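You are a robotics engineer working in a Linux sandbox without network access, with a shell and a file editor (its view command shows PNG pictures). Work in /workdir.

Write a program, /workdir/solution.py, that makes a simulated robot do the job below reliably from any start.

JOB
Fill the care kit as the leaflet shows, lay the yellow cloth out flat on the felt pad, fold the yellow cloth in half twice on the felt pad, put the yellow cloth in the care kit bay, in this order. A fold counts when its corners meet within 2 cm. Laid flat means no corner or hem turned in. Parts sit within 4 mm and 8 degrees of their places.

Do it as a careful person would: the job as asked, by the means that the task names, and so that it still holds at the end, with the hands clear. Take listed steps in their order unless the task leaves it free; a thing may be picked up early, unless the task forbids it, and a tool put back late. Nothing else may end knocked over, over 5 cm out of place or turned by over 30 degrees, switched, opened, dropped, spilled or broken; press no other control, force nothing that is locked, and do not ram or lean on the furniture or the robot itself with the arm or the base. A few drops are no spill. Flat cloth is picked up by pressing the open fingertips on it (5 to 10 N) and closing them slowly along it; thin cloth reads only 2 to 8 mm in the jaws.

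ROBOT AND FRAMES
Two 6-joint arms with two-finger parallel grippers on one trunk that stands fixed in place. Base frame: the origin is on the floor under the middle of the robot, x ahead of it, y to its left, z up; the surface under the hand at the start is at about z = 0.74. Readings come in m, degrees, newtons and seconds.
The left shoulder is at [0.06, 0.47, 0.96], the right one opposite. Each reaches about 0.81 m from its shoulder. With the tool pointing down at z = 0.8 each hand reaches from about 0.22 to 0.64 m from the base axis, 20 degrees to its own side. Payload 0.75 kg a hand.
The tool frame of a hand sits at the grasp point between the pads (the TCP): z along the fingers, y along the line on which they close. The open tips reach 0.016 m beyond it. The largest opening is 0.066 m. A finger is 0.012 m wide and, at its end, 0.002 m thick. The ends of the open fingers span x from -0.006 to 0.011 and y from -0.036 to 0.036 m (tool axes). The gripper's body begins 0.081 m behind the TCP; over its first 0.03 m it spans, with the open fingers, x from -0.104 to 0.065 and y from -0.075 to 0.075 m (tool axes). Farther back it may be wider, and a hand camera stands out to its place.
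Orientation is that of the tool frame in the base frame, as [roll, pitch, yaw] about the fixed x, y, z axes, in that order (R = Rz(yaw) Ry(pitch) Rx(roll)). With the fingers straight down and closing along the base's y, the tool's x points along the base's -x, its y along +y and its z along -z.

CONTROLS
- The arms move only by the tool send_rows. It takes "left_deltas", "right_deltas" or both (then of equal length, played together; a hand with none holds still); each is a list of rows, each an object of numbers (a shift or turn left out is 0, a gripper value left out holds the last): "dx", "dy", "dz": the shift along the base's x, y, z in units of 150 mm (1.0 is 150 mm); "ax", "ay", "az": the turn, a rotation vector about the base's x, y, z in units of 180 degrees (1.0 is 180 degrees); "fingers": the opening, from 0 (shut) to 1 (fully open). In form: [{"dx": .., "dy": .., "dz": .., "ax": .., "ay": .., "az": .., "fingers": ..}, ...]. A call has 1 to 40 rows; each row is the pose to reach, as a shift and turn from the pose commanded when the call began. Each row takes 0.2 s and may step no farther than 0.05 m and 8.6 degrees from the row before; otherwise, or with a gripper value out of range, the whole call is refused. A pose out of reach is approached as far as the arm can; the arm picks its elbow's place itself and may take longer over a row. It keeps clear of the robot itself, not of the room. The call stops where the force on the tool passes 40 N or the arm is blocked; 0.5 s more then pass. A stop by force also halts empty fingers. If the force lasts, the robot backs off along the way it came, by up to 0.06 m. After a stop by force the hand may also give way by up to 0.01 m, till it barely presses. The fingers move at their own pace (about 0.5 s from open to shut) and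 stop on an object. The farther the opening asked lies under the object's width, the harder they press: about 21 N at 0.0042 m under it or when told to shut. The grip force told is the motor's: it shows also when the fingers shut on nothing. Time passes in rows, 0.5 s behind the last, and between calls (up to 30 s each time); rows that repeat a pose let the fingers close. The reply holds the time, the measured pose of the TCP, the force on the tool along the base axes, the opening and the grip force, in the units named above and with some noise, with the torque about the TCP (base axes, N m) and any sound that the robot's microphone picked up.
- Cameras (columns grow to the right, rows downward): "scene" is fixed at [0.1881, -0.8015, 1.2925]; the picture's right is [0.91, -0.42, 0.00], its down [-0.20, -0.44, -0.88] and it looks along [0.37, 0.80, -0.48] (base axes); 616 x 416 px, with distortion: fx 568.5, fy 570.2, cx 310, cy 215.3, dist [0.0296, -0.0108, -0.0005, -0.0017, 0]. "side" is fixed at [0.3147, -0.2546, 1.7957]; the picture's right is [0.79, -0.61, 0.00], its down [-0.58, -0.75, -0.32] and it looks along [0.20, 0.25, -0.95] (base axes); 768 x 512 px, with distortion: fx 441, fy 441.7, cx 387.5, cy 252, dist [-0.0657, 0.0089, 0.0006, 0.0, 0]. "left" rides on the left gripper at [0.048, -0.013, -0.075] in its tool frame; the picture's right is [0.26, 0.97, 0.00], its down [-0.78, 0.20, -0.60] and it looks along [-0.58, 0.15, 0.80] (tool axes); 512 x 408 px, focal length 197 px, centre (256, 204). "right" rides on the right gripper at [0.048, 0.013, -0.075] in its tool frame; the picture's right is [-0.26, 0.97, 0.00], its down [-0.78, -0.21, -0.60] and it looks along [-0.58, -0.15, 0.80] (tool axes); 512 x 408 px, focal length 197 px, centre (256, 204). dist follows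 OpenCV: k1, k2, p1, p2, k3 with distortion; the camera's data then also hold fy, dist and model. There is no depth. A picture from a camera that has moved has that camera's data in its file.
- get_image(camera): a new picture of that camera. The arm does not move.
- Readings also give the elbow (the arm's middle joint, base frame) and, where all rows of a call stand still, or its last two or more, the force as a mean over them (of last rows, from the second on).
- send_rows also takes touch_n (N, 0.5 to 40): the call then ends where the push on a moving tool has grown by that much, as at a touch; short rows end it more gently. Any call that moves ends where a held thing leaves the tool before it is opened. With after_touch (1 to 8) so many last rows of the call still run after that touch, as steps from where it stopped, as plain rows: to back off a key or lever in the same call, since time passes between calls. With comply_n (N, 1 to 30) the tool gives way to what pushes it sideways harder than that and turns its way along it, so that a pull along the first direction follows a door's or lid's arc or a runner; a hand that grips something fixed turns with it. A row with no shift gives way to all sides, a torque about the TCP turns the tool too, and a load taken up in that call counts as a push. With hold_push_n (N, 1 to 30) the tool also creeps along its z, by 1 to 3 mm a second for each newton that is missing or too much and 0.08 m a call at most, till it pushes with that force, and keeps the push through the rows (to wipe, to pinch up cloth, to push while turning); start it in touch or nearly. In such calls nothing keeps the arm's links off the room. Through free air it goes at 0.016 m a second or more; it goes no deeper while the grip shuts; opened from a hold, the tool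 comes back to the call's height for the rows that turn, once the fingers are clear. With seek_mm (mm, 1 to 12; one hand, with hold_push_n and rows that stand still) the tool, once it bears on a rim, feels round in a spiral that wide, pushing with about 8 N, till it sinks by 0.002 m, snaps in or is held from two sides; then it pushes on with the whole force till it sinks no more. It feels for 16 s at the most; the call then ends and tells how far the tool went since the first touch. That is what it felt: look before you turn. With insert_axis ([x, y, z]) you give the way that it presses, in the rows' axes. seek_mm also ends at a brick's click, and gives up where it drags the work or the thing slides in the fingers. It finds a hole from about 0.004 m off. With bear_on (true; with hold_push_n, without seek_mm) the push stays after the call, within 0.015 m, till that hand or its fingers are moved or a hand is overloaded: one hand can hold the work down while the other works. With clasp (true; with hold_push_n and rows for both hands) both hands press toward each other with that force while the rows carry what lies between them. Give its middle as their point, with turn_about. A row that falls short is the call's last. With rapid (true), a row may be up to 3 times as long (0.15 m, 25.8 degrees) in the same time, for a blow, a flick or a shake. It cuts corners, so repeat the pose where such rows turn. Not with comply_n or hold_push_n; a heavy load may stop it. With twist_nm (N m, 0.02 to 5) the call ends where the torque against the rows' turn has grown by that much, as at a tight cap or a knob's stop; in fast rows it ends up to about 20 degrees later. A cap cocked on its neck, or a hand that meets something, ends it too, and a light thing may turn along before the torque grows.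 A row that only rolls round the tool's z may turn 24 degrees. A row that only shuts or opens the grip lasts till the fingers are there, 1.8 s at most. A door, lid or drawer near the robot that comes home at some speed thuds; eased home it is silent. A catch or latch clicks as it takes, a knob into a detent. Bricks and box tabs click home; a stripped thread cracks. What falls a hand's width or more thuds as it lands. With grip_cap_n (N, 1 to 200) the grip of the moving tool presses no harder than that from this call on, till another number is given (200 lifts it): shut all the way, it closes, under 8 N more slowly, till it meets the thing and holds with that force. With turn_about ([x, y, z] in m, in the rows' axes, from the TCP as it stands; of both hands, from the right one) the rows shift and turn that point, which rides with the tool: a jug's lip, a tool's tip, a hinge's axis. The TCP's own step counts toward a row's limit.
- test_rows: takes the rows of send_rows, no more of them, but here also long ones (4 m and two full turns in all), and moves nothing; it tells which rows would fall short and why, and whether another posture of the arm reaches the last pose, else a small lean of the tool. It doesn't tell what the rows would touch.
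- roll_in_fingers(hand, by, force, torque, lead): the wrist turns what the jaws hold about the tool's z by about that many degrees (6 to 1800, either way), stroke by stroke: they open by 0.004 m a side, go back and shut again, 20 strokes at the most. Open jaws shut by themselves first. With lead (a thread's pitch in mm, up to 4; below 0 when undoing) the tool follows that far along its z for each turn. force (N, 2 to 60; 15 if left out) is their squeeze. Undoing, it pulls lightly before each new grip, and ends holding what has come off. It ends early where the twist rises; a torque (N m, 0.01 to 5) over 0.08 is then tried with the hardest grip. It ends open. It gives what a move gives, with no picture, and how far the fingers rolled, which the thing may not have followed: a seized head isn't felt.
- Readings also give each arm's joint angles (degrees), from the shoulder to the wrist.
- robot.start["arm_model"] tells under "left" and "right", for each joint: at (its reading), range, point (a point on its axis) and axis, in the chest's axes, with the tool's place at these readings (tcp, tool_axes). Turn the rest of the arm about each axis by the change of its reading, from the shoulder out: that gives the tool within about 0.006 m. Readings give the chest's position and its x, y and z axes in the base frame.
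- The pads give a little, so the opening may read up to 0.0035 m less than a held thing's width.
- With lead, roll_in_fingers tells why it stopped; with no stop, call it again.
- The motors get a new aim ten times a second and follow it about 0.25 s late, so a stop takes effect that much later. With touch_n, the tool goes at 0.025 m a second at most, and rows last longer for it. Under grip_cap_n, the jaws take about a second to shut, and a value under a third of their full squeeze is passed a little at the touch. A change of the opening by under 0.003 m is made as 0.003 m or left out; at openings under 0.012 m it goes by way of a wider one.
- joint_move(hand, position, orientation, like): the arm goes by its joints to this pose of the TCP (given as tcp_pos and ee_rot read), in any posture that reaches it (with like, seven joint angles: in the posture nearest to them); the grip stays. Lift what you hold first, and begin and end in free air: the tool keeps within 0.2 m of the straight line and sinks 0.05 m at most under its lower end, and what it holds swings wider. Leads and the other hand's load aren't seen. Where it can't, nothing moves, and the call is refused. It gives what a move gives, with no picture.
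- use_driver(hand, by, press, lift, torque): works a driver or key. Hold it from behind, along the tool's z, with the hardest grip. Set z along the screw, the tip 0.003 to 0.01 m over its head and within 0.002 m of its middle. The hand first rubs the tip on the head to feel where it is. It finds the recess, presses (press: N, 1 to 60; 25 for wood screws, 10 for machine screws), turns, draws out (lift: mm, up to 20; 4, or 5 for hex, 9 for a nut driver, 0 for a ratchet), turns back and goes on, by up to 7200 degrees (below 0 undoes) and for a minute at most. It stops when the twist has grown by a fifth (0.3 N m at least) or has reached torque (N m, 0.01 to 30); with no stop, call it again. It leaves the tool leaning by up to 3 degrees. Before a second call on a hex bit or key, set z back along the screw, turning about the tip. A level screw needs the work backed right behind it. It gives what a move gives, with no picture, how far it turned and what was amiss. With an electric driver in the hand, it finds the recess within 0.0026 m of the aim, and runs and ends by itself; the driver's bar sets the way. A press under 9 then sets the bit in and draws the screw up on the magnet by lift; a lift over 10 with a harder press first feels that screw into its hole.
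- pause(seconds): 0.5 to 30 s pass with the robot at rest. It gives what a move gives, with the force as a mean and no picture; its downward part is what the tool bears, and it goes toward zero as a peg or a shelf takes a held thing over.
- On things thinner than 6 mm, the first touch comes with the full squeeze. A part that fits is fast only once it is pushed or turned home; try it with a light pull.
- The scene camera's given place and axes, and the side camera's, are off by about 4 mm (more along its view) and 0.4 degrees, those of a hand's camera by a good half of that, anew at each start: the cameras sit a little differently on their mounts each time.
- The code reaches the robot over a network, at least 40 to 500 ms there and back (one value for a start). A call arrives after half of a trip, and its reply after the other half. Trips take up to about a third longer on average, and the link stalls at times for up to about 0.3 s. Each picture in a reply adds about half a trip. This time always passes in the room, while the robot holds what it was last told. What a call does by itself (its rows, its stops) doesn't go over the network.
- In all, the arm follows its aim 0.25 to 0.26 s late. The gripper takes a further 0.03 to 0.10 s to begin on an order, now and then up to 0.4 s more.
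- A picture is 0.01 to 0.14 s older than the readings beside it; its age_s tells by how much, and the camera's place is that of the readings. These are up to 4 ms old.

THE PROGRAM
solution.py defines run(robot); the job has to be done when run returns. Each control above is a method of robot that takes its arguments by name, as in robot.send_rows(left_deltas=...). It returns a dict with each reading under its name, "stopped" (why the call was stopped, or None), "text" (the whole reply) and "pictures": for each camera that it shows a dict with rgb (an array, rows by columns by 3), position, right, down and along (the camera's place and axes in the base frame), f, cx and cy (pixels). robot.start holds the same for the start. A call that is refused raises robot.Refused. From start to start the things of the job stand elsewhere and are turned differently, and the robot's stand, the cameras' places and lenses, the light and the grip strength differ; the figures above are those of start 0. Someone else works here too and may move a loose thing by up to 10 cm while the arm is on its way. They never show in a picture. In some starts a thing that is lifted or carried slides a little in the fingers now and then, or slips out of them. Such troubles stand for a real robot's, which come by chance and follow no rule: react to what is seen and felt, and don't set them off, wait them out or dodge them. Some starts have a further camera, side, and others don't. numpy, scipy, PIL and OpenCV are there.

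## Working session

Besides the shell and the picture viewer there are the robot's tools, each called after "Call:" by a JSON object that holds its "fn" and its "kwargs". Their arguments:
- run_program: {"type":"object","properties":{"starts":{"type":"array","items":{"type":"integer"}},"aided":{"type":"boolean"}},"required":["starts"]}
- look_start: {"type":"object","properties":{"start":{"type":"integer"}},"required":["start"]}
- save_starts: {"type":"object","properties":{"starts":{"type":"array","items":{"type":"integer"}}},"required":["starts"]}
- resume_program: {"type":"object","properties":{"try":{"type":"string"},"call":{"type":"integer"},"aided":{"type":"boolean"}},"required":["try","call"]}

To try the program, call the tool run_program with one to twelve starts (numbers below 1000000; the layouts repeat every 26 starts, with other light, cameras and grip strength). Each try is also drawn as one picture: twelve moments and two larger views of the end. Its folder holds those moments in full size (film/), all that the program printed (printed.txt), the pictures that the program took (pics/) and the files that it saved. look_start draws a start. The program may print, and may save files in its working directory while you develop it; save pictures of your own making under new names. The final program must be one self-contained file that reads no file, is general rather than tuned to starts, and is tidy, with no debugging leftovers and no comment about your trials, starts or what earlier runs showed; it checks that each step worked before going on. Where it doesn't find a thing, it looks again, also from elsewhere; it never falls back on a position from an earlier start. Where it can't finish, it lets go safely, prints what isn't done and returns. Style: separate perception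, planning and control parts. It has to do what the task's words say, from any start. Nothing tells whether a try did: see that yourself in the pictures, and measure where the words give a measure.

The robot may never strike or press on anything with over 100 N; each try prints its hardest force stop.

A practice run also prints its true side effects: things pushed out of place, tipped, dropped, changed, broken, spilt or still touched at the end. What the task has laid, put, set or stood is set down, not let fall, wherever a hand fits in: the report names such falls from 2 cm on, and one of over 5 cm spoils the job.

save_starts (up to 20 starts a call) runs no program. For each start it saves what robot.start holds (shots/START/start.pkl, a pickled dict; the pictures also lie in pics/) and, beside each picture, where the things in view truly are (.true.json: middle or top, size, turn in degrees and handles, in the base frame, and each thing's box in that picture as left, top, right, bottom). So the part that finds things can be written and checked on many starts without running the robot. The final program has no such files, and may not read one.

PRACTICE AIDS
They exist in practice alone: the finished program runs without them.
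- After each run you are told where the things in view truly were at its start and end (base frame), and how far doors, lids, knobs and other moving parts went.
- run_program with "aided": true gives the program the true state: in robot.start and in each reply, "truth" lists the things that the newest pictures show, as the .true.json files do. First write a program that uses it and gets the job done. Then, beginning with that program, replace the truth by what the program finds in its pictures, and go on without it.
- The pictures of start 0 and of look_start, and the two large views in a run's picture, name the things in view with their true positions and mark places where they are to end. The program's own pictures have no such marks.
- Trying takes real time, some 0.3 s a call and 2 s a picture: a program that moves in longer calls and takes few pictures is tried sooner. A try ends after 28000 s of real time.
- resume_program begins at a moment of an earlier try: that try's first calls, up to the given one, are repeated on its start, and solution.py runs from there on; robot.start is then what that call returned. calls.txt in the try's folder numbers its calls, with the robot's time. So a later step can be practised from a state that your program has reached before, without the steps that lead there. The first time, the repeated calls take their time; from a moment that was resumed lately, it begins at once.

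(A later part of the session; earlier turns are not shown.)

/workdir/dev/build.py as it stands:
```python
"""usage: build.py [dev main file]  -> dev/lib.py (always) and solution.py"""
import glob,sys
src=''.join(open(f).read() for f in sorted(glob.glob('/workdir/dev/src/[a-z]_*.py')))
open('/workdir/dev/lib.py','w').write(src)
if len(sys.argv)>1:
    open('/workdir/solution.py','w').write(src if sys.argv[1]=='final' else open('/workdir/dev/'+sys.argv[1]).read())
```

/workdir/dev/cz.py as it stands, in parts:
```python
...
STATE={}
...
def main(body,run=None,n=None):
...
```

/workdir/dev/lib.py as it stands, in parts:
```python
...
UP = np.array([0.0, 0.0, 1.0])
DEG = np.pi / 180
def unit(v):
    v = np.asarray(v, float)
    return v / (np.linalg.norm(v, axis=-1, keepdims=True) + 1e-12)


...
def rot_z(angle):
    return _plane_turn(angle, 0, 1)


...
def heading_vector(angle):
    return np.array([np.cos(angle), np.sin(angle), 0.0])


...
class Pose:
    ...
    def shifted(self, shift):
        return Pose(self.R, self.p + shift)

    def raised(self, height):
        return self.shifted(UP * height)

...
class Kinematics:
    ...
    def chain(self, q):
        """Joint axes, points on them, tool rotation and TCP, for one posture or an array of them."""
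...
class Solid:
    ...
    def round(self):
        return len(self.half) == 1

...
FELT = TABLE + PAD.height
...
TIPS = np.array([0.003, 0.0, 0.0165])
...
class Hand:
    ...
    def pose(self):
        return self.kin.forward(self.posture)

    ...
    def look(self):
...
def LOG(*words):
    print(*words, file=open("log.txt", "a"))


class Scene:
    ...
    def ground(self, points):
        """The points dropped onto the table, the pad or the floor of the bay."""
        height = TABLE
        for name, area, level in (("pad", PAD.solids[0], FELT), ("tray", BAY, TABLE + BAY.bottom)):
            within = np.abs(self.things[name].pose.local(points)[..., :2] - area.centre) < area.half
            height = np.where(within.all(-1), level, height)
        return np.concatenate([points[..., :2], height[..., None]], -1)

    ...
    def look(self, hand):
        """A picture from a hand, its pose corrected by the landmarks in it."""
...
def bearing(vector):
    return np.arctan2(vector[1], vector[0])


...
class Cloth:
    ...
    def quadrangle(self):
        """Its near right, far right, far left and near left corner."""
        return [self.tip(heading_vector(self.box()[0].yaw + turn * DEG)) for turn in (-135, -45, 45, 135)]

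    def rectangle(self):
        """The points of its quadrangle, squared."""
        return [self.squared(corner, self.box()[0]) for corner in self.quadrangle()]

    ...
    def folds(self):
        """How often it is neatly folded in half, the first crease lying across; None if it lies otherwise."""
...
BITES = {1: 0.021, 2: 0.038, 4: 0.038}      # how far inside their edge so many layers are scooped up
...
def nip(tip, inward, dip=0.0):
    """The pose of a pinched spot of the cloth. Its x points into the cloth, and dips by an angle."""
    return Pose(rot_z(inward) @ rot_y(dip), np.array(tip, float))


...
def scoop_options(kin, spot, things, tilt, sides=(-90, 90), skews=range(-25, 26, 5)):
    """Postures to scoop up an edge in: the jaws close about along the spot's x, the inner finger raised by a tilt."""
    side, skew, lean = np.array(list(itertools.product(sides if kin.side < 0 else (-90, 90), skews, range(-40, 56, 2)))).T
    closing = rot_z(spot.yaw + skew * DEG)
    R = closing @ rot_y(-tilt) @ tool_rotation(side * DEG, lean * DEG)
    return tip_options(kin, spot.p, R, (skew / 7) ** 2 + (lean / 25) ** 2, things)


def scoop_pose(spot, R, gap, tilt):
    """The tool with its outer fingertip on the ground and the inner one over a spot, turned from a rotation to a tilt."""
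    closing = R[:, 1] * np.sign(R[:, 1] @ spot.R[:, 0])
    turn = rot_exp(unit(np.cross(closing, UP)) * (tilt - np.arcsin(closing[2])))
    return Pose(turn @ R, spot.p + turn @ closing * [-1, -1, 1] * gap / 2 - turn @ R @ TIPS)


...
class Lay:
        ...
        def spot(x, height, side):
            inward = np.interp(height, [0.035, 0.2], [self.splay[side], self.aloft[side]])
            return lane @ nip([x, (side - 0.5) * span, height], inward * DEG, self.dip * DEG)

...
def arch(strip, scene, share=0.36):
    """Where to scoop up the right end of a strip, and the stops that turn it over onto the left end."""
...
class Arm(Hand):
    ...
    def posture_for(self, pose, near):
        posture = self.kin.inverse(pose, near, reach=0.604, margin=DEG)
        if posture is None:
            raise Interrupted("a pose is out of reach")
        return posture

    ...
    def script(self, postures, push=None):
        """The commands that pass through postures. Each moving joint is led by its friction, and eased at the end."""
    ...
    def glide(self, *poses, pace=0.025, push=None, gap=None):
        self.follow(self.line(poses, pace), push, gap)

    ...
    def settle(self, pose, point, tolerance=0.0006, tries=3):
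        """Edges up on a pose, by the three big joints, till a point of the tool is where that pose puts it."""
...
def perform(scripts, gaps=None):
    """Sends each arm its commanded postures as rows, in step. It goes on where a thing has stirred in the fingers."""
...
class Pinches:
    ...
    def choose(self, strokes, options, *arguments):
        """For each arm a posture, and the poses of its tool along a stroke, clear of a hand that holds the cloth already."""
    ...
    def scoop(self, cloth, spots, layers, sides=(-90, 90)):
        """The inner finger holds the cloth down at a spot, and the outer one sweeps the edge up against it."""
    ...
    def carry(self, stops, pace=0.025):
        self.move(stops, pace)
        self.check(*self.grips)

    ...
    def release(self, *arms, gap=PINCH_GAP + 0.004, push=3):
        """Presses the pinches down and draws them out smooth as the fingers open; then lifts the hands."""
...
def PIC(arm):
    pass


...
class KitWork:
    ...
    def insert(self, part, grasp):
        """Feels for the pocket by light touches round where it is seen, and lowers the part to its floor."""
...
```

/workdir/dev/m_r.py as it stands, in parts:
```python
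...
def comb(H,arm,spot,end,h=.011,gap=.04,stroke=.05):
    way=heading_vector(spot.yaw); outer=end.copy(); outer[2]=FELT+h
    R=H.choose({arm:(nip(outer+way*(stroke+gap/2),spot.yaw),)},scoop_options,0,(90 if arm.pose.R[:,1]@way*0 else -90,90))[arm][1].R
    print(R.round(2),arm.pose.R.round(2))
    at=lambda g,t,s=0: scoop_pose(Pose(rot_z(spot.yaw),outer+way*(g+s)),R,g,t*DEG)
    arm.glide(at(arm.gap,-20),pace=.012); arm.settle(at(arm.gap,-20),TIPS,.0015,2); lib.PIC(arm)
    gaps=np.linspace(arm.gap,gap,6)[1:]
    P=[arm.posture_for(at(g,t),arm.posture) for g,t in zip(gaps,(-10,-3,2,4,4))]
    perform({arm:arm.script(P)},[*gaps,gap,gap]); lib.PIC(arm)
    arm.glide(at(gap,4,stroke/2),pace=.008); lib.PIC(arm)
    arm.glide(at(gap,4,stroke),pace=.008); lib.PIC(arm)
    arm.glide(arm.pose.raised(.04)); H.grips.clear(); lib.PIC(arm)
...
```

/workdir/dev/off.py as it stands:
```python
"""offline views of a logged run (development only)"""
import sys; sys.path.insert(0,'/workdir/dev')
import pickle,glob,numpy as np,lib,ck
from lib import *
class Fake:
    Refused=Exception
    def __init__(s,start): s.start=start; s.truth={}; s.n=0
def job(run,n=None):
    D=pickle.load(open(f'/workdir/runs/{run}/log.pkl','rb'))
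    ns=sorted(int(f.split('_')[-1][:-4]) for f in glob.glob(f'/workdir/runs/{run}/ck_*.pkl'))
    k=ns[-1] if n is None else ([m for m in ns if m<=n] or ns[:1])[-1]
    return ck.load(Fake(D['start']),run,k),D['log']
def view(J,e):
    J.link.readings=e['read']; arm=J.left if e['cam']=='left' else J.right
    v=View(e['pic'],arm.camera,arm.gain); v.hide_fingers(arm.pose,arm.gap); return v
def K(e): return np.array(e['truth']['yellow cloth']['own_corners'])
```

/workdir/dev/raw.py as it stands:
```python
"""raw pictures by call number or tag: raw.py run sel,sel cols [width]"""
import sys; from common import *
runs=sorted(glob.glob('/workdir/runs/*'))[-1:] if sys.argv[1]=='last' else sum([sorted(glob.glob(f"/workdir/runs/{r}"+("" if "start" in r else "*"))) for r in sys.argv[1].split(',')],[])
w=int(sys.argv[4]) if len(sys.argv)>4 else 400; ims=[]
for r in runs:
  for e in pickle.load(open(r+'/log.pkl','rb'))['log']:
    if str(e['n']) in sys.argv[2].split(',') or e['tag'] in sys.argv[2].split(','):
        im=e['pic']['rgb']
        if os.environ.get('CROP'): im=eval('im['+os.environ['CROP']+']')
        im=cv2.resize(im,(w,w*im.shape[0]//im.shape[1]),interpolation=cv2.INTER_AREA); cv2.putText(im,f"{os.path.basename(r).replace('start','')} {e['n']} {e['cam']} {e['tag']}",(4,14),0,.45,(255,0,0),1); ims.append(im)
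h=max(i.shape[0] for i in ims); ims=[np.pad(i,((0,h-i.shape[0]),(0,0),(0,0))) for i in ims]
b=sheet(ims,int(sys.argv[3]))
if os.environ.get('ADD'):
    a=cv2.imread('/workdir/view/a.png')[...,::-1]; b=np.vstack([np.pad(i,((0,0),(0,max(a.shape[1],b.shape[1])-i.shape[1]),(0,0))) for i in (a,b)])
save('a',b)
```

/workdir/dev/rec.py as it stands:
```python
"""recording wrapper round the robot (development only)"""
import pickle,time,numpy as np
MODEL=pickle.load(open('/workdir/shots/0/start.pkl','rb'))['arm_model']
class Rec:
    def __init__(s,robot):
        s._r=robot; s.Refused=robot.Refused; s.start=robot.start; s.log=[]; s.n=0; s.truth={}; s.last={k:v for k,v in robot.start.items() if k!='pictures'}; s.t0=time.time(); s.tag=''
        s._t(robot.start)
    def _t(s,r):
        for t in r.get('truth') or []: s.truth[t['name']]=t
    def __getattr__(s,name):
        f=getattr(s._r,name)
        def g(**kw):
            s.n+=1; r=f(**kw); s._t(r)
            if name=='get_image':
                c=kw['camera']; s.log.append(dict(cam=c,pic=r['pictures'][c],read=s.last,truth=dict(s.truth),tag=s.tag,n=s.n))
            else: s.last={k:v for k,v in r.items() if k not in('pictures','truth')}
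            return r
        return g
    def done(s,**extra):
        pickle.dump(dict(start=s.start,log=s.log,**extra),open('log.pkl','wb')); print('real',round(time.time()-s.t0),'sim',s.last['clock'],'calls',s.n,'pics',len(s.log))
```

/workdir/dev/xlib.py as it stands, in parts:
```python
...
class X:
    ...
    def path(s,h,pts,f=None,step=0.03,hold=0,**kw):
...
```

```bash
cd /workdir; R=$(ls runs | tail -1); cat runs/$R/log.txt | cut -c1-250; cd dev; python raw.py last x,snap 3 500
```

```text
   reg left tray r0 sup 0.79 n 55 chi 0.1
   reg left tray r0 sup 0.81 n 131 chi 14.8
shape 0.513 [146. 293.] [141, 296, 136, 280] 0.94 [0.5, 0.6, 0.8, 1.2] [[1, -6], [134, -11], [140, 17], [5, -1]] (0.51, [[0, 0, 0], [-11, 275, 0], [-18, 260, 6], [8, 7, 17]], [18, 20, 255, 261, 269, 275])
  choose 0.0 [[22.0, 43.0, 85.0, 5.0, 51.0, 21.0]]
  felt 1.5 2.0
  scoop left [0.5 6.3] [2.7 3.2 1.6] gap 0.0029
  lifted 0.0027 [0, 0, 0, 0, 0, 0, 0, 0, 1, 1, 1, 1]
  snap [[509.0, 235.0, 786.0], [380.0, -472.0, 982.0]] [[476, 39, 744], [484, 261, 781], [464, 241, 811], [484, 46, 761]] 0.0027 0.0143
ck 191
```

View /workdir/view/a.png

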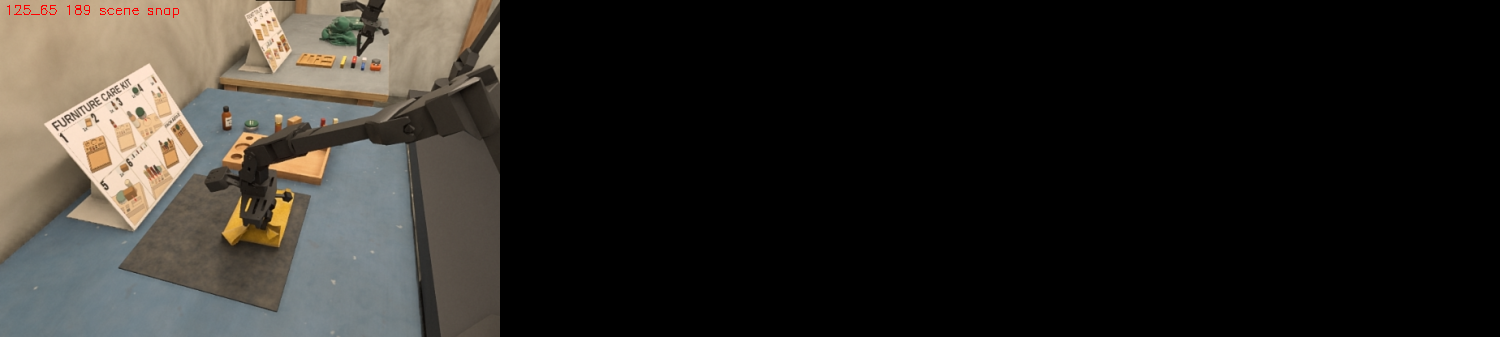

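```bash
cd /workdir/dev; python - <<'EOF'
s=open('m_r.py').read()
a=s.index("    R=H.choose("); b=s.index("    at=lambda")
s=s[:a]+"""    P,C=scoop_options(arm.kin,nip(outer+way*(stroke+gap/2),spot.yaw),[],0); Rs=arm.kin.chain(P)[2]
    R=Rs[np.argmin(C+1e3*(Rs[:,:,1]@arm.pose.R[:,1]<0))]; LOG(R.round(2).tolist())
"""+s[b:]
open('m_r.py','w').write(s)
EOF
python build.py m_r.py; cat > t70.py <<'EOF'
from off import *
J,L=job('113_start65',170)
arm=J.left
P,C=scoop_options(arm.kin,nip([.516,.007,.754],-np.pi/2),[],0); Rs=arm.kin.chain(P)[2]
for s in (1,-1):
    k=np.argmin(C+1e3*(Rs[:,1,1]*s<0)); print(C[k],Rs[k].round(2),(P[k]/DEG).round())
EOF
PYTHONPATH=.:$PYTHONPATH python t70.py
```

```text
1.7171270257043794 [[-0.88  0.    0.47]
 [ 0.    1.    0.  ]
 [-0.47  0.   -0.88]] [ 52.  65.  41. -26.  58.  63.]
2.6897018333726654 [[ 0.88  0.    0.47]
 [ 0.   -1.    0.  ]
 [ 0.47  0.   -0.88]] [  53.   64.   44.  -26.   57. -116.]
```

Call:
{"fn": "resume_program", "kwargs": {"try": "113_start65", "call": 170, "aided": true}}

```text
start 65: the program ran to its end; ended at 391 s after 38 calls; force stops 0; side effects: none; picture: runs/126_start65/film.png
truly, at the start (base frame, m): care kit tray middle [0.561, -0.123, 0.753], turned -91.0 degrees; small oil bottle middle [0.792, -0.271, 0.783], turned -71.0 degrees; beeswax tin middle [0.707, -0.3, 0.752], turned -73.0 degrees; round wax dauber middle [0.603, -0.283, 0.776], turned -112.0 degrees; cork rubbing block middle [0.562, -0.363, 0.756], turned -119.0 degrees; cream filler stick middle [0.415, -0.337, 0.774], turned -74.0 degrees; orange filler stick middle [0.441, -0.277, 0.774], turned -74.0 degrees; red filler stick middle [0.455, -0.325, 0.774], turned -74.0 degrees; black filler stick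 middle [0.401, -0.289, 0.774], turned -74.0 degrees; yellow cloth middle [0.59, 0.24, 0.763], its own corners [[0.555, 0.229, 0.744], [0.61, 0.159, 0.744], [0.53, 0.21, 0.769], [0.662, 0.332, 0.748]], 20% lying open; felt pad top [0.605, 0.215, 0.743], turned -90.0 degrees; care kit bay top [0.507, -0.122, 0.746], turned -91.0 degrees; orange pocket tape middle [0.298, -1.11, 0.753], turned -90.0 degrees
truly, at the end (base frame, m): care kit tray middle [0.561, -0.123, 0.753], turned -91.0 degrees; small oil bottle middle [0.792, -0.271, 0.783], turned -71.0 degrees; beeswax tin middle [0.707, -0.3, 0.752], turned -73.0 degrees; round wax dauber middle [0.603, -0.283, 0.776], turned -112.0 degrees; cork rubbing block middle [0.562, -0.363, 0.756], turned -119.0 degrees; cream filler stick middle [0.415, -0.337, 0.774], turned -74.0 degrees; orange filler stick middle [0.441, -0.277, 0.774], turned -74.0 degrees; red filler stick middle [0.455, -0.325, 0.774], turned -74.0 degrees; black filler stick middle [0.401, -0.289, 0.774], turned -74.0 degrees; yellow cloth middle [0.535, 0.106, 0.748], its own corners [[0.475, 0.039, 0.744], [0.484, 0.063, 0.775], [0.469, 0.041, 0.754], [0.474, 0.038, 0.745]], 26% lying open; felt pad top [0.605, 0.215, 0.743], turned -90.0 degrees; care kit bay top [0.507, -0.122, 0.746], turned -91.0 degrees; wax stick block middle [0.428, -0.307, 0.749], turned -74.0 degrees; leaflet middle [0.911, 0.087, 0.873], turned -88.0 degrees
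real 95 sim 390.6 calls 208 pics 12
```

```bash
cd /workdir; R=$(ls runs | tail -1); cat runs/$R/log.txt | cut -c1-250; cd dev; python raw.py last x,snap 3 500
```

```text
   reg left tray r0 sup 0.79 n 55 chi 0.1
   reg left tray r0 sup 0.89 n 156 chi 13.7
shape 0.515 [147. 295.] [141, 298, 137, 280] 0.93 [0.5, 0.6, 1.0, 1.2] [[1, -6], [134, -10], [141, 20], [5, -1]] (0.51, [[0, 0, 0], [-11, 275, 0], [-18, 260, 6], [8, 7, 17]], [18, 20, 255, 261, 269, 275])
  choose 0.0 [[22.0, 43.0, 85.0, 5.0, 51.0, 21.0]]
  felt 1.9 2.0
  scoop left [0.9 6.7] [3.2 2.  1.9] gap 0.0029
  lifted 0.0027 [0, 0, 0, 0, 0, 0, 0, 0, 1, 1, 1, 1]
  snap [[510.0, 235.0, 785.0], [380.0, -472.0, 982.0]] [[476, 39, 744], [486, 263, 779], [464, 244, 809], [484, 46, 761]] 0.0027 0.0143
[[-0.87, -0.04, 0.5], [-0.03, 1.0, 0.02], [-0.5, 0.0, -0.87]]
  pic [517.0, 72.0, 756.0] [[476, 38, 744], [510, 102, 762], [465, 79, 770], [480, 39, 749]] 0.0027
  pic [518.0, 58.0, 755.0] [[475, 39, 744], [501, 105, 761], [470, 47, 762], [478, 38, 748]] 0.0405
  pic [518.0, 32.0, 756.0] [[475, 39, 744], [503, 79, 763], [469, 41, 754], [474, 38, 746]] 0.0405
  pic [518.0, 6.0, 756.0] [[475, 39, 744], [484, 63, 775], [469, 41, 754], [474, 38, 745]] 0.0405
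  pic [519.0, 6.0, 793.0] [[475, 39, 744], [484, 63, 775], [469, 41, 754], [474, 38, 745]] 0.0405
   reg left tray r0 sup 0.79 n 75 chi 23.9
shape 0.265 [147. 146.] [141, 143, 148, 145] 0.97 [0.8, 1.2, 0.6, 0.5] [[-3, -9], [128, -30], [133, 113], [-16, 110]] (0.26, [[0, 0, 0], [9, 24, 31], [-6, 2, 10], [-1, -1, 1]], [2, 11, 12, 34, 40, 40])
ck 208
```

View /workdir/view/a.png

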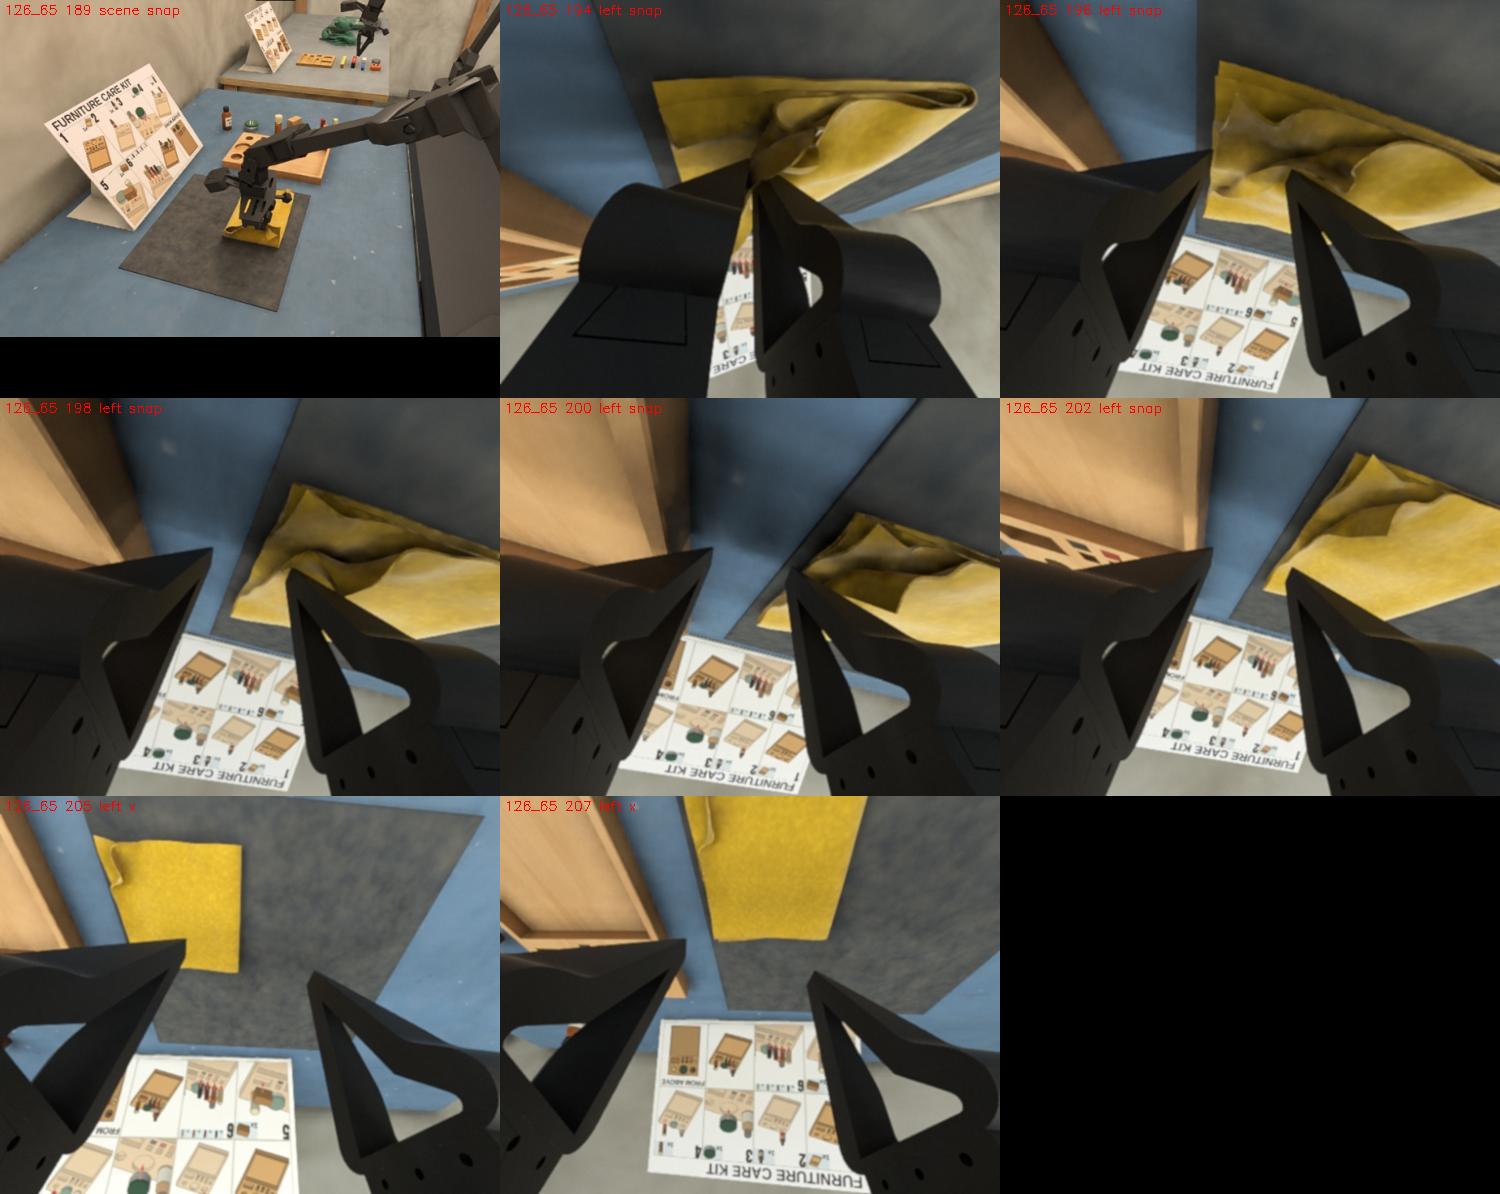

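```bash
cd /workdir/dev; cat > m_r.py <<'EOF'
import sys; sys.path.insert(0,'/workdir/dev')
from cz import *
STATE['real']=400
def comb(H,arm,spot,end,h=.011,gap=.04,stroke=.055):
    way=heading_vector(spot.yaw); outer=end.copy(); outer[2]=FELT+h
    P,C=scoop_options(arm.kin,nip(outer+way*(stroke+gap/2)-[.03,0,0],spot.yaw),[],0); Rs=arm.kin.chain(P)[2]
    R=Rs[np.argmin(C+1e3*(Rs[:,:,1]@arm.pose.R[:,1]<0))]; LOG(R.round(2).tolist())
    at=lambda g,t,s=0,a=0: scoop_pose(Pose(rot_z(spot.yaw),outer+way*(g+s)-[a,0,0]),R,g,t*DEG)
    arm.glide(at(arm.gap,-20),pace=.012); arm.settle(at(arm.gap,-20),TIPS,.0015,2)
    gaps=np.linspace(arm.gap,gap,6)[1:]
    P=[arm.posture_for(at(g,t),arm.posture) for g,t in zip(gaps,(-10,-3,2,4,4))]
    perform({arm:arm.script(P)},[*gaps,gap,gap]); lib.PIC(arm)
    arm.glide(at(gap,4,.012),at(gap,4,.035,.025),pace=.008); lib.PIC(arm)
    arm.glide(at(gap,4,stroke,.032),pace=.008); lib.PIC(arm)
    arm.glide(arm.pose.raised(.04)); H.grips.clear()
def body(J,W,r):
    c=W.look(W.around,.3); c.folds(); H=W.hands; arm=J.left
    rect=c.rectangle(); c.rectangle=lambda: rect[::-1]
    start, stops = arch(c, W.scene, .3)
    H.scoop(c, {arm: start}, 2); r.tag='x'
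    H.carry([{arm: s} for s in stops[:-1]])
    comb(H,arm,start,stops[-1].p)
    c=W.look(stops[-1].p+[0,.05,0],.3); c.folds()
    near,far=(k.point for k in c.quadrangle()[:1:-1]); inward=-unit(np.cross(UP,far-near))
    start=nip(W.scene.ground((near+far)/2+inward*BITES[4]),bearing(inward))
    H.scoop(c,{arm:start},4); lib.PIC(arm)
    H.carry([{arm:start.shifted([0,y,z])} for y,z in ((.02,.035),(.10,.04),(.15,.025),(.15,.012))],pace=.015); lib.PIC(arm)
    H.release(arm,gap=.047,push=2)
    c=W.look(start.p+[0,.1,0],.3); c.folds()
run=main(body,[('113_start65',170),('113_start58',248),('113_start57',350)])
EOF
python build.py m_r.py
```

```text
(no output)
```

Call:
{"fn": "resume_program", "kwargs": {"try": "113_start65", "call": 170, "aided": true}}

```text
start 65: the program ran to its end; ended at 370 s after 21 calls; force stops 0; side effects: ck cloth is still touched; picture: runs/127_start65/film.png
truly, at the start (base frame, m): care kit tray middle [0.561, -0.123, 0.753], turned -91.0 degrees; small oil bottle middle [0.792, -0.271, 0.783], turned -71.0 degrees; beeswax tin middle [0.707, -0.3, 0.752], turned -73.0 degrees; round wax dauber middle [0.603, -0.283, 0.776], turned -112.0 degrees; cork rubbing block middle [0.562, -0.363, 0.756], turned -119.0 degrees; cream filler stick middle [0.415, -0.337, 0.774], turned -74.0 degrees; orange filler stick middle [0.441, -0.277, 0.774], turned -74.0 degrees; red filler stick middle [0.455, -0.325, 0.774], turned -74.0 degrees; black filler stick middle [0.401, -0.289, 0.774], turned -74.0 degrees; yellow cloth middle [0.59, 0.24, 0.763], its own corners [[0.555, 0.229, 0.744], [0.61, 0.159, 0.744], [0.53, 0.21, 0.769], [0.662, 0.332, 0.748]], 20% lying open; felt pad top [0.605, 0.215, 0.743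], turned -90.0 degrees; care kit bay top [0.507, -0.122, 0.746], turned -91.0 degrees; orange pocket tape middle [0.298, -1.11, 0.753], turned -90.0 degrees
truly, at the end (base frame, m): care kit tray middle [0.561, -0.123, 0.753], turned -91.0 degrees; small oil bottle middle [0.792, -0.271, 0.783], turned -71.0 degrees; beeswax tin middle [0.707, -0.3, 0.752], turned -73.0 degrees; round wax dauber middle [0.603, -0.283, 0.776], turned -112.0 degrees; cork rubbing block middle [0.562, -0.363, 0.756], turned -119.0 degrees; cream filler stick middle [0.415, -0.337, 0.774], turned -74.0 degrees; orange filler stick middle [0.441, -0.277, 0.774], turned -74.0 degrees; red filler stick middle [0.455, -0.325, 0.774], turned -74.0 degrees; black filler stick middle [0.401, -0.289, 0.774], turned -74.0 degrees; yellow cloth middle [0.535, 0.111, 0.757], its own corners [[0.476, 0.038, 0.744], [0.501, 0.11, 0.776], [0.466, 0.093, 0.786], [0.483, 0.045, 0.76]], 25% lying open; felt pad top [0.605, 0.215, 0.743], turned -90.0 degrees; care kit bay top [0.507, -0.122, 0.746], turned -91.0 degrees; wax stick block middle [0.428, -0.307, 0.749], turned -74.0 degrees; leaflet middle [0.911, 0.087, 0.873], turned -88.0 degrees
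m.gap,-20),pace=.012); arm.settle(at(arm.gap,-20),TIPS,.0015,2)
    ~~~~~~~~~^^^^^^^^^^^^^^^^^^^^^^^^^^^
  File "/workdir/dev/lib.py", line 2005, in glide
    self.follow(self.line(poses, pace), push, gap)
                ~~~~~~~~~^^^^^^^^^^^^^
  File "/workdir/dev/lib.py", line 1999, in line
    near = self.posture_for(start.nudged(step * share), near)
  File "/workdir/dev/lib.py", line 1948, in posture_for
    raise Interrupted("a pose is out of reach")
lib.Interrupted: a pose is out of reach

real 98 sim 369.9 calls 191 pics 5
```

```bash
cd /workdir; R=$(ls runs | tail -1); cat runs/$R/log.txt | cut -c1-250; cd dev; python raw.py last x,snap 4 400
```

```text
shape 0.512 [146. 293.] [139, 296, 136, 280] 0.94 [0.6, 0.4, 1.0, 1.3] [[1, -6], [132, -11], [141, 17], [6, -1]] (0.51, [[0, 0, 0], [-11, 275, 0], [-18, 260, 6], [8, 7, 17]], [18, 20, 255, 261, 269, 275])
  choose 0.0 [[22.0, 43.0, 85.0, 5.0, 51.0, 21.0]]
  felt 1.6 2.0
  scoop left [0.6 6.4] [3.3 2.5 1.4] gap 0.0027
  lifted 0.0027 [0, 0, 0, 0, 0, 0, 0, 0, 1, 1, 1, 1]
  snap [[509.0, 236.0, 784.0], [380.0, -471.0, 983.0]] [[476, 39, 744], [490, 265, 780], [463, 248, 808], [484, 46, 761]] 0.0027 0.0143
[[-0.91, -0.03, 0.41], [-0.03, 1.0, 0.01], [-0.41, 0.0, -0.91]]
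ck 191
```

View /workdir/view/a.png

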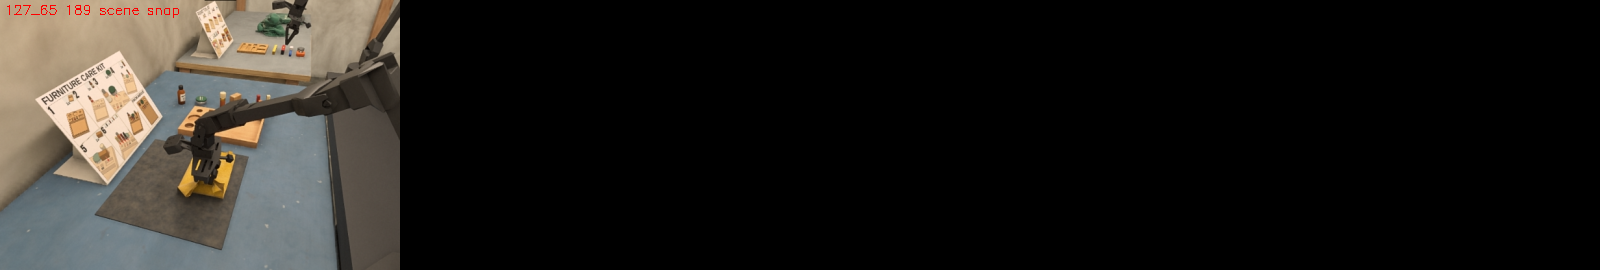

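```bash
cd /workdir/dev; sed -i 's/(stroke+gap\/2)-\[.03,0,0\],spot.yaw)/(stroke+gap\/2),spot.yaw)/' m_r.py; python build.py m_r.py
```

```text
(no output)
```

Call:
{"fn": "resume_program", "kwargs": {"try": "113_start65", "call": 170, "aided": true}}

```text
start 65: the program ran to its end; ended at 424 s after 55 calls; force stops 0; side effects: none; picture: runs/128_start65/film.png
truly, at the start (base frame, m): care kit tray middle [0.561, -0.123, 0.753], turned -91.0 degrees; small oil bottle middle [0.792, -0.271, 0.783], turned -71.0 degrees; beeswax tin middle [0.707, -0.3, 0.752], turned -73.0 degrees; round wax dauber middle [0.603, -0.283, 0.776], turned -112.0 degrees; cork rubbing block middle [0.562, -0.363, 0.756], turned -119.0 degrees; cream filler stick middle [0.415, -0.337, 0.774], turned -74.0 degrees; orange filler stick middle [0.441, -0.277, 0.774], turned -74.0 degrees; red filler stick middle [0.455, -0.325, 0.774], turned -74.0 degrees; black filler stick middle [0.401, -0.289, 0.774], turned -74.0 degrees; yellow cloth middle [0.59, 0.24, 0.763], its own corners [[0.555, 0.229, 0.744], [0.61, 0.159, 0.744], [0.53, 0.21, 0.769], [0.662, 0.332, 0.748]], 20% lying open; felt pad top [0.605, 0.215, 0.743], turned -90.0 degrees; care kit bay top [0.507, -0.122, 0.746], turned -91.0 degrees; orange pocket tape middle [0.298, -1.11, 0.753], turned -90.0 degrees
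truly, at the end (base frame, m): care kit tray middle [0.561, -0.123, 0.753], turned -91.0 degrees; small oil bottle middle [0.792, -0.271, 0.783], turned -71.0 degrees; beeswax tin middle [0.707, -0.3, 0.752], turned -73.0 degrees; round wax dauber middle [0.603, -0.283, 0.776], turned -112.0 degrees; cork rubbing block middle [0.562, -0.363, 0.756], turned -119.0 degrees; cream filler stick middle [0.415, -0.337, 0.774], turned -74.0 degrees; orange filler stick middle [0.441, -0.277, 0.774], turned -74.0 degrees; red filler stick middle [0.455, -0.325, 0.774], turned -74.0 degrees; black filler stick middle [0.401, -0.289, 0.774], turned -74.0 degrees; yellow cloth middle [0.529, 0.224, 0.748], its own corners [[0.479, 0.166, 0.744], [0.455, 0.162, 0.761], [0.45, 0.157, 0.744], [0.477, 0.163, 0.745]], 29% lying open; felt pad top [0.605, 0.215, 0.743], turned -90.0 degrees; care kit bay top [0.507, -0.122, 0.746], turned -91.0 degrees; wax stick block middle [0.428, -0.307, 0.749], turned -74.0 degrees; leaflet middle [0.911, 0.087, 0.873], turned -88.0 degrees
real 185 sim 423.9 calls 225 pics 16
```

```bash
cd /workdir; R=$(ls runs | tail -1); cat runs/$R/log.txt | cut -c1-250; cd dev; python raw.py last x,snap 4 400
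```

```text
   reg left tray r0 sup 0.79 n 55 chi 0.1
shape 0.514 [147. 295.] [141, 298, 137, 280] 0.93 [0.6, 0.7, 1.0, 1.2] [[1, -6], [134, -11], [141, 19], [5, -1]] (0.51, [[0, 0, 0], [-11, 275, 0], [-18, 260, 6], [8, 7, 17]], [18, 20, 255, 261, 269, 275])
  choose 0.0 [[22.0, 43.0, 85.0, 5.0, 51.0, 21.0]]
  felt 1.4 2.0
  scoop left [0.4 6.2] [3.3 3.3 1.5] gap 0.0027
  lifted 0.0027 [0, 0, 0, 0, 0, 0, 0, 0, 0, 1, 1, 1]
  snap [[511.0, 235.0, 784.0], [380.0, -472.0, 982.0]] [[476, 39, 744], [485, 261, 779], [466, 239, 808], [484, 46, 761]] 0.0027 0.0143
[[-0.86, 0.05, 0.5], [0.05, 1.0, -0.03], [-0.5, 0.0, -0.87]]
  pic [519.0, 56.0, 756.0] [[476, 38, 744], [486, 98, 762], [476, 46, 754], [476, 36, 747]] 0.0401
  pic [496.0, 23.0, 755.0] [[475, 38, 744], [463, 49, 770], [452, 33, 744], [473, 35, 746]] 0.0401
  pic [487.0, 1.0, 755.0] [[474, 39, 744], [459, 31, 769], [446, 34, 744], [472, 36, 745]] 0.0401
shape 0.29 [168. 157.] [126, 157, 147, 140] 0.86 [0.9, 0.4, 0.9, 0.6] [[7, -9], [102, -39], [145, 113], [-2, 125]] (0.29, [[0, 0, 0], [-26, -4, 19], [-28, -5, 0], [-2, -3, 2]], [4, 19, 26, 28, 29, 32])
  choose 0.0 [[34.0, 62.0, 47.0, 7.0, 66.0, 27.0]]
   reg left tray r0 sup 0.55 n 38 chi 4.5
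  felt 3.0 3.9
  scoop left [ 1.  12.6] [2.6 3.5 2.6] gap 0.0111
   reg left tray r0 sup 0.58 n 61 chi 1.7
  lifted 0.0109 [0, 0, 0, 0, 0, 0, 0, 0, 0, 0, 0, 1]
  snap [[538.0, 81.0, 788.0], [379.0, -472.0, 983.0]] [[471, 37, 744], [447, 37, 761], [442, 33, 744], [469, 34, 746]] 0.0109 0.0143
  pic [538.0, 81.0, 788.0] [[471, 37, 744], [447, 37, 761], [442, 33, 744], [469, 34, 746]] 0.0109
  pic [541.0, 268.0, 756.0] [[479, 166, 744], [455, 163, 761], [451, 158, 744], [477, 163, 745]] 0.0109
shape 0.286 [163. 160.] [135, 159, 143, 142] 0.86 [0.3, 0.5, 0.9, 0.3] [[4, -5], [109, -35], [132, 123], [-11, 128]] (0.29, [[0, 0, 0], [-24, -4, 17], [-29, -9, 0], [-2, -3, 1]], [4, 18, 27, 28, 30, 30])
ck 225
```

View /workdir/view/a.png

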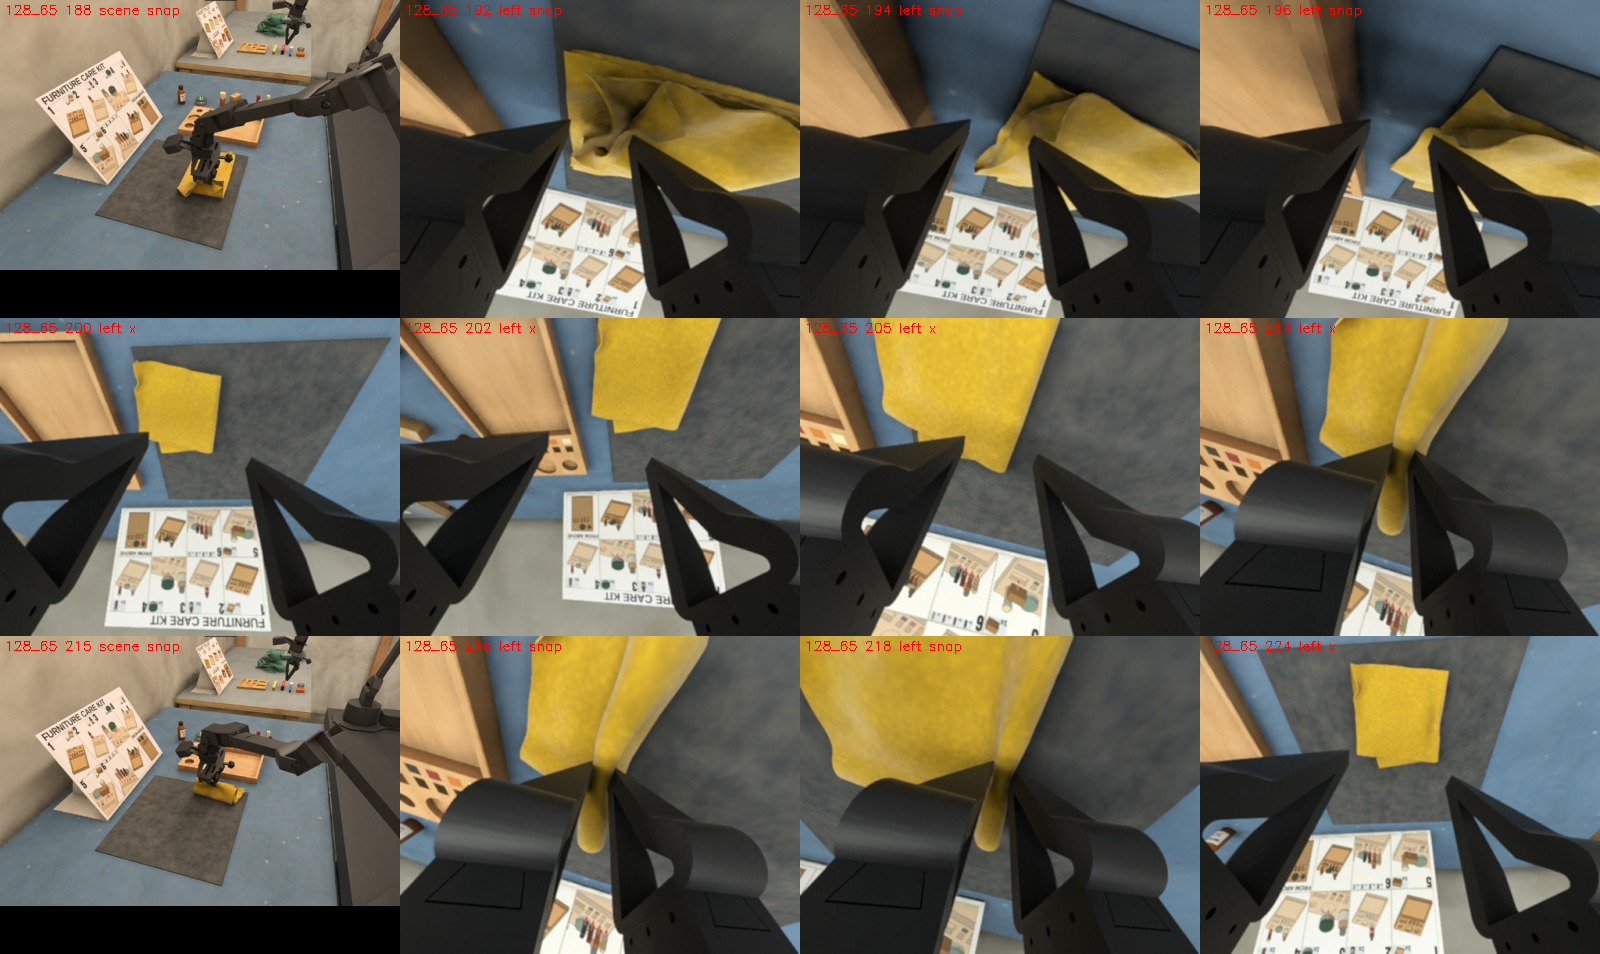

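```bash
cd /workdir/dev; python - <<'EOF'
s=open('m_r.py').read()
s=s.replace("-[a,0,0]),R","+[0,0,a]),R")
s=s.replace("arm.glide(at(gap,4,.012),at(gap,4,.035,.025),pace=.008)","arm.glide(at(gap,4,.008,.01),at(gap,4,.025,.016),pace=.008)")
s=s.replace("arm.glide(at(gap,4,stroke,.032),pace=.008)","arm.glide(at(gap,4,stroke,.01),pace=.008)")
a=s.index("    near,far="); b=s.index("run=main")
s=s[:a]+s[b:]
open('m_r.py','w').write(s)
EOF
python build.py m_r.py
```

```text
(no output)
```

Call:
{"fn": "resume_program", "kwargs": {"try": "113_start65", "call": 170, "aided": true}}

```text
start 65: the program ran to its end; ended at 385 s after 32 calls; force stops 0; side effects: none; picture: runs/129_start65/film.png
truly, at the start (base frame, m): care kit tray middle [0.561, -0.123, 0.753], turned -91.0 degrees; small oil bottle middle [0.792, -0.271, 0.783], turned -71.0 degrees; beeswax tin middle [0.707, -0.3, 0.752], turned -73.0 degrees; round wax dauber middle [0.603, -0.283, 0.776], turned -112.0 degrees; cork rubbing block middle [0.562, -0.363, 0.756], turned -119.0 degrees; cream filler stick middle [0.415, -0.337, 0.774], turned -74.0 degrees; orange filler stick middle [0.441, -0.277, 0.774], turned -74.0 degrees; red filler stick middle [0.455, -0.325, 0.774], turned -74.0 degrees; black filler stick middle [0.401, -0.289, 0.774], turned -74.0 degrees; yellow cloth middle [0.59, 0.24, 0.763], its own corners [[0.555, 0.229, 0.744], [0.61, 0.159, 0.744], [0.53, 0.21, 0.769], [0.662, 0.332, 0.748]], 20% lying open; felt pad top [0.605, 0.215, 0.743], turned -90.0 degrees; care kit bay top [0.507, -0.122, 0.746], turned -91.0 degrees; orange pocket tape middle [0.298, -1.11, 0.753], turned -90.0 degrees
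truly, at the end (base frame, m): care kit tray middle [0.561, -0.123, 0.753], turned -91.0 degrees; small oil bottle middle [0.792, -0.271, 0.783], turned -71.0 degrees; beeswax tin middle [0.707, -0.3, 0.752], turned -73.0 degrees; round wax dauber middle [0.603, -0.283, 0.776], turned -112.0 degrees; cork rubbing block middle [0.562, -0.363, 0.756], turned -119.0 degrees; cream filler stick middle [0.415, -0.337, 0.774], turned -74.0 degrees; orange filler stick middle [0.441, -0.277, 0.774], turned -74.0 degrees; red filler stick middle [0.455, -0.325, 0.774], turned -74.0 degrees; black filler stick middle [0.401, -0.289, 0.774], turned -74.0 degrees; yellow cloth middle [0.534, 0.107, 0.75], its own corners [[0.475, 0.038, 0.744], [0.475, 0.054, 0.771], [0.472, 0.044, 0.755], [0.475, 0.039, 0.746]], 25% lying open; felt pad top [0.605, 0.215, 0.743], turned -90.0 degrees; care kit bay top [0.507, -0.122, 0.746], turned -91.0 degrees; wax stick block middle [0.428, -0.307, 0.749], turned -74.0 degrees; leaflet middle [0.911, 0.087, 0.873], turned -88.0 degrees
real 99 sim 384.9 calls 202 pics 9
```

```bash
cd /workdir; R=$(ls runs | tail -1); cat runs/$R/log.txt | cut -c1-250; cd dev; python raw.py last x,snap 3 500
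```

```text
shape 0.513 [147. 293.] [141, 296, 136, 280] 0.94 [0.5, 0.6, 0.9, 1.2] [[1, -6], [134, -11], [141, 17], [6, -1]] (0.51, [[0, 0, 0], [-11, 275, 0], [-18, 260, 6], [8, 7, 17]], [18, 20, 255, 261, 269, 275])
  choose 0.0 [[22.0, 43.0, 85.0, 5.0, 51.0, 21.0]]
  felt 2.0 2.0
  scoop left [1.  6.8] [2.5 3.2 1.3] gap 0.0027
  lifted 0.0027 [0, 0, 0, 0, 0, 0, 0, 0, 1, 1, 1, 1]
  snap [[509.0, 235.0, 785.0], [380.0, -472.0, 982.0]] [[476, 39, 744], [488, 262, 780], [464, 246, 808], [484, 46, 761]] 0.0027 0.0143
[[-0.86, 0.05, 0.5], [0.04, 1.0, -0.03], [-0.5, 0.0, -0.87]]
  pic [520.0, 57.0, 756.0] [[475, 38, 744], [492, 94, 766], [475, 48, 755], [475, 39, 747]] 0.0398
  pic [519.0, 32.0, 771.0] [[475, 38, 744], [476, 57, 772], [472, 44, 755], [475, 39, 746]] 0.0398
  pic [520.0, 2.0, 764.0] [[475, 38, 744], [475, 54, 771], [472, 44, 755], [475, 39, 746]] 0.0398
shape 0.258 [147. 144.] [142, 137, 149, 140] 0.95 [0.4, 1.0, 0.8, 0.5] [[2, -4], [143, -2], [144, 119], [-5, 119]] (0.25, [[0, 0, 0], [0, 16, 27], [-3, 6, 11], [0, 1, 2]], [2, 11, 13, 19, 29, 31])
ck 202
```

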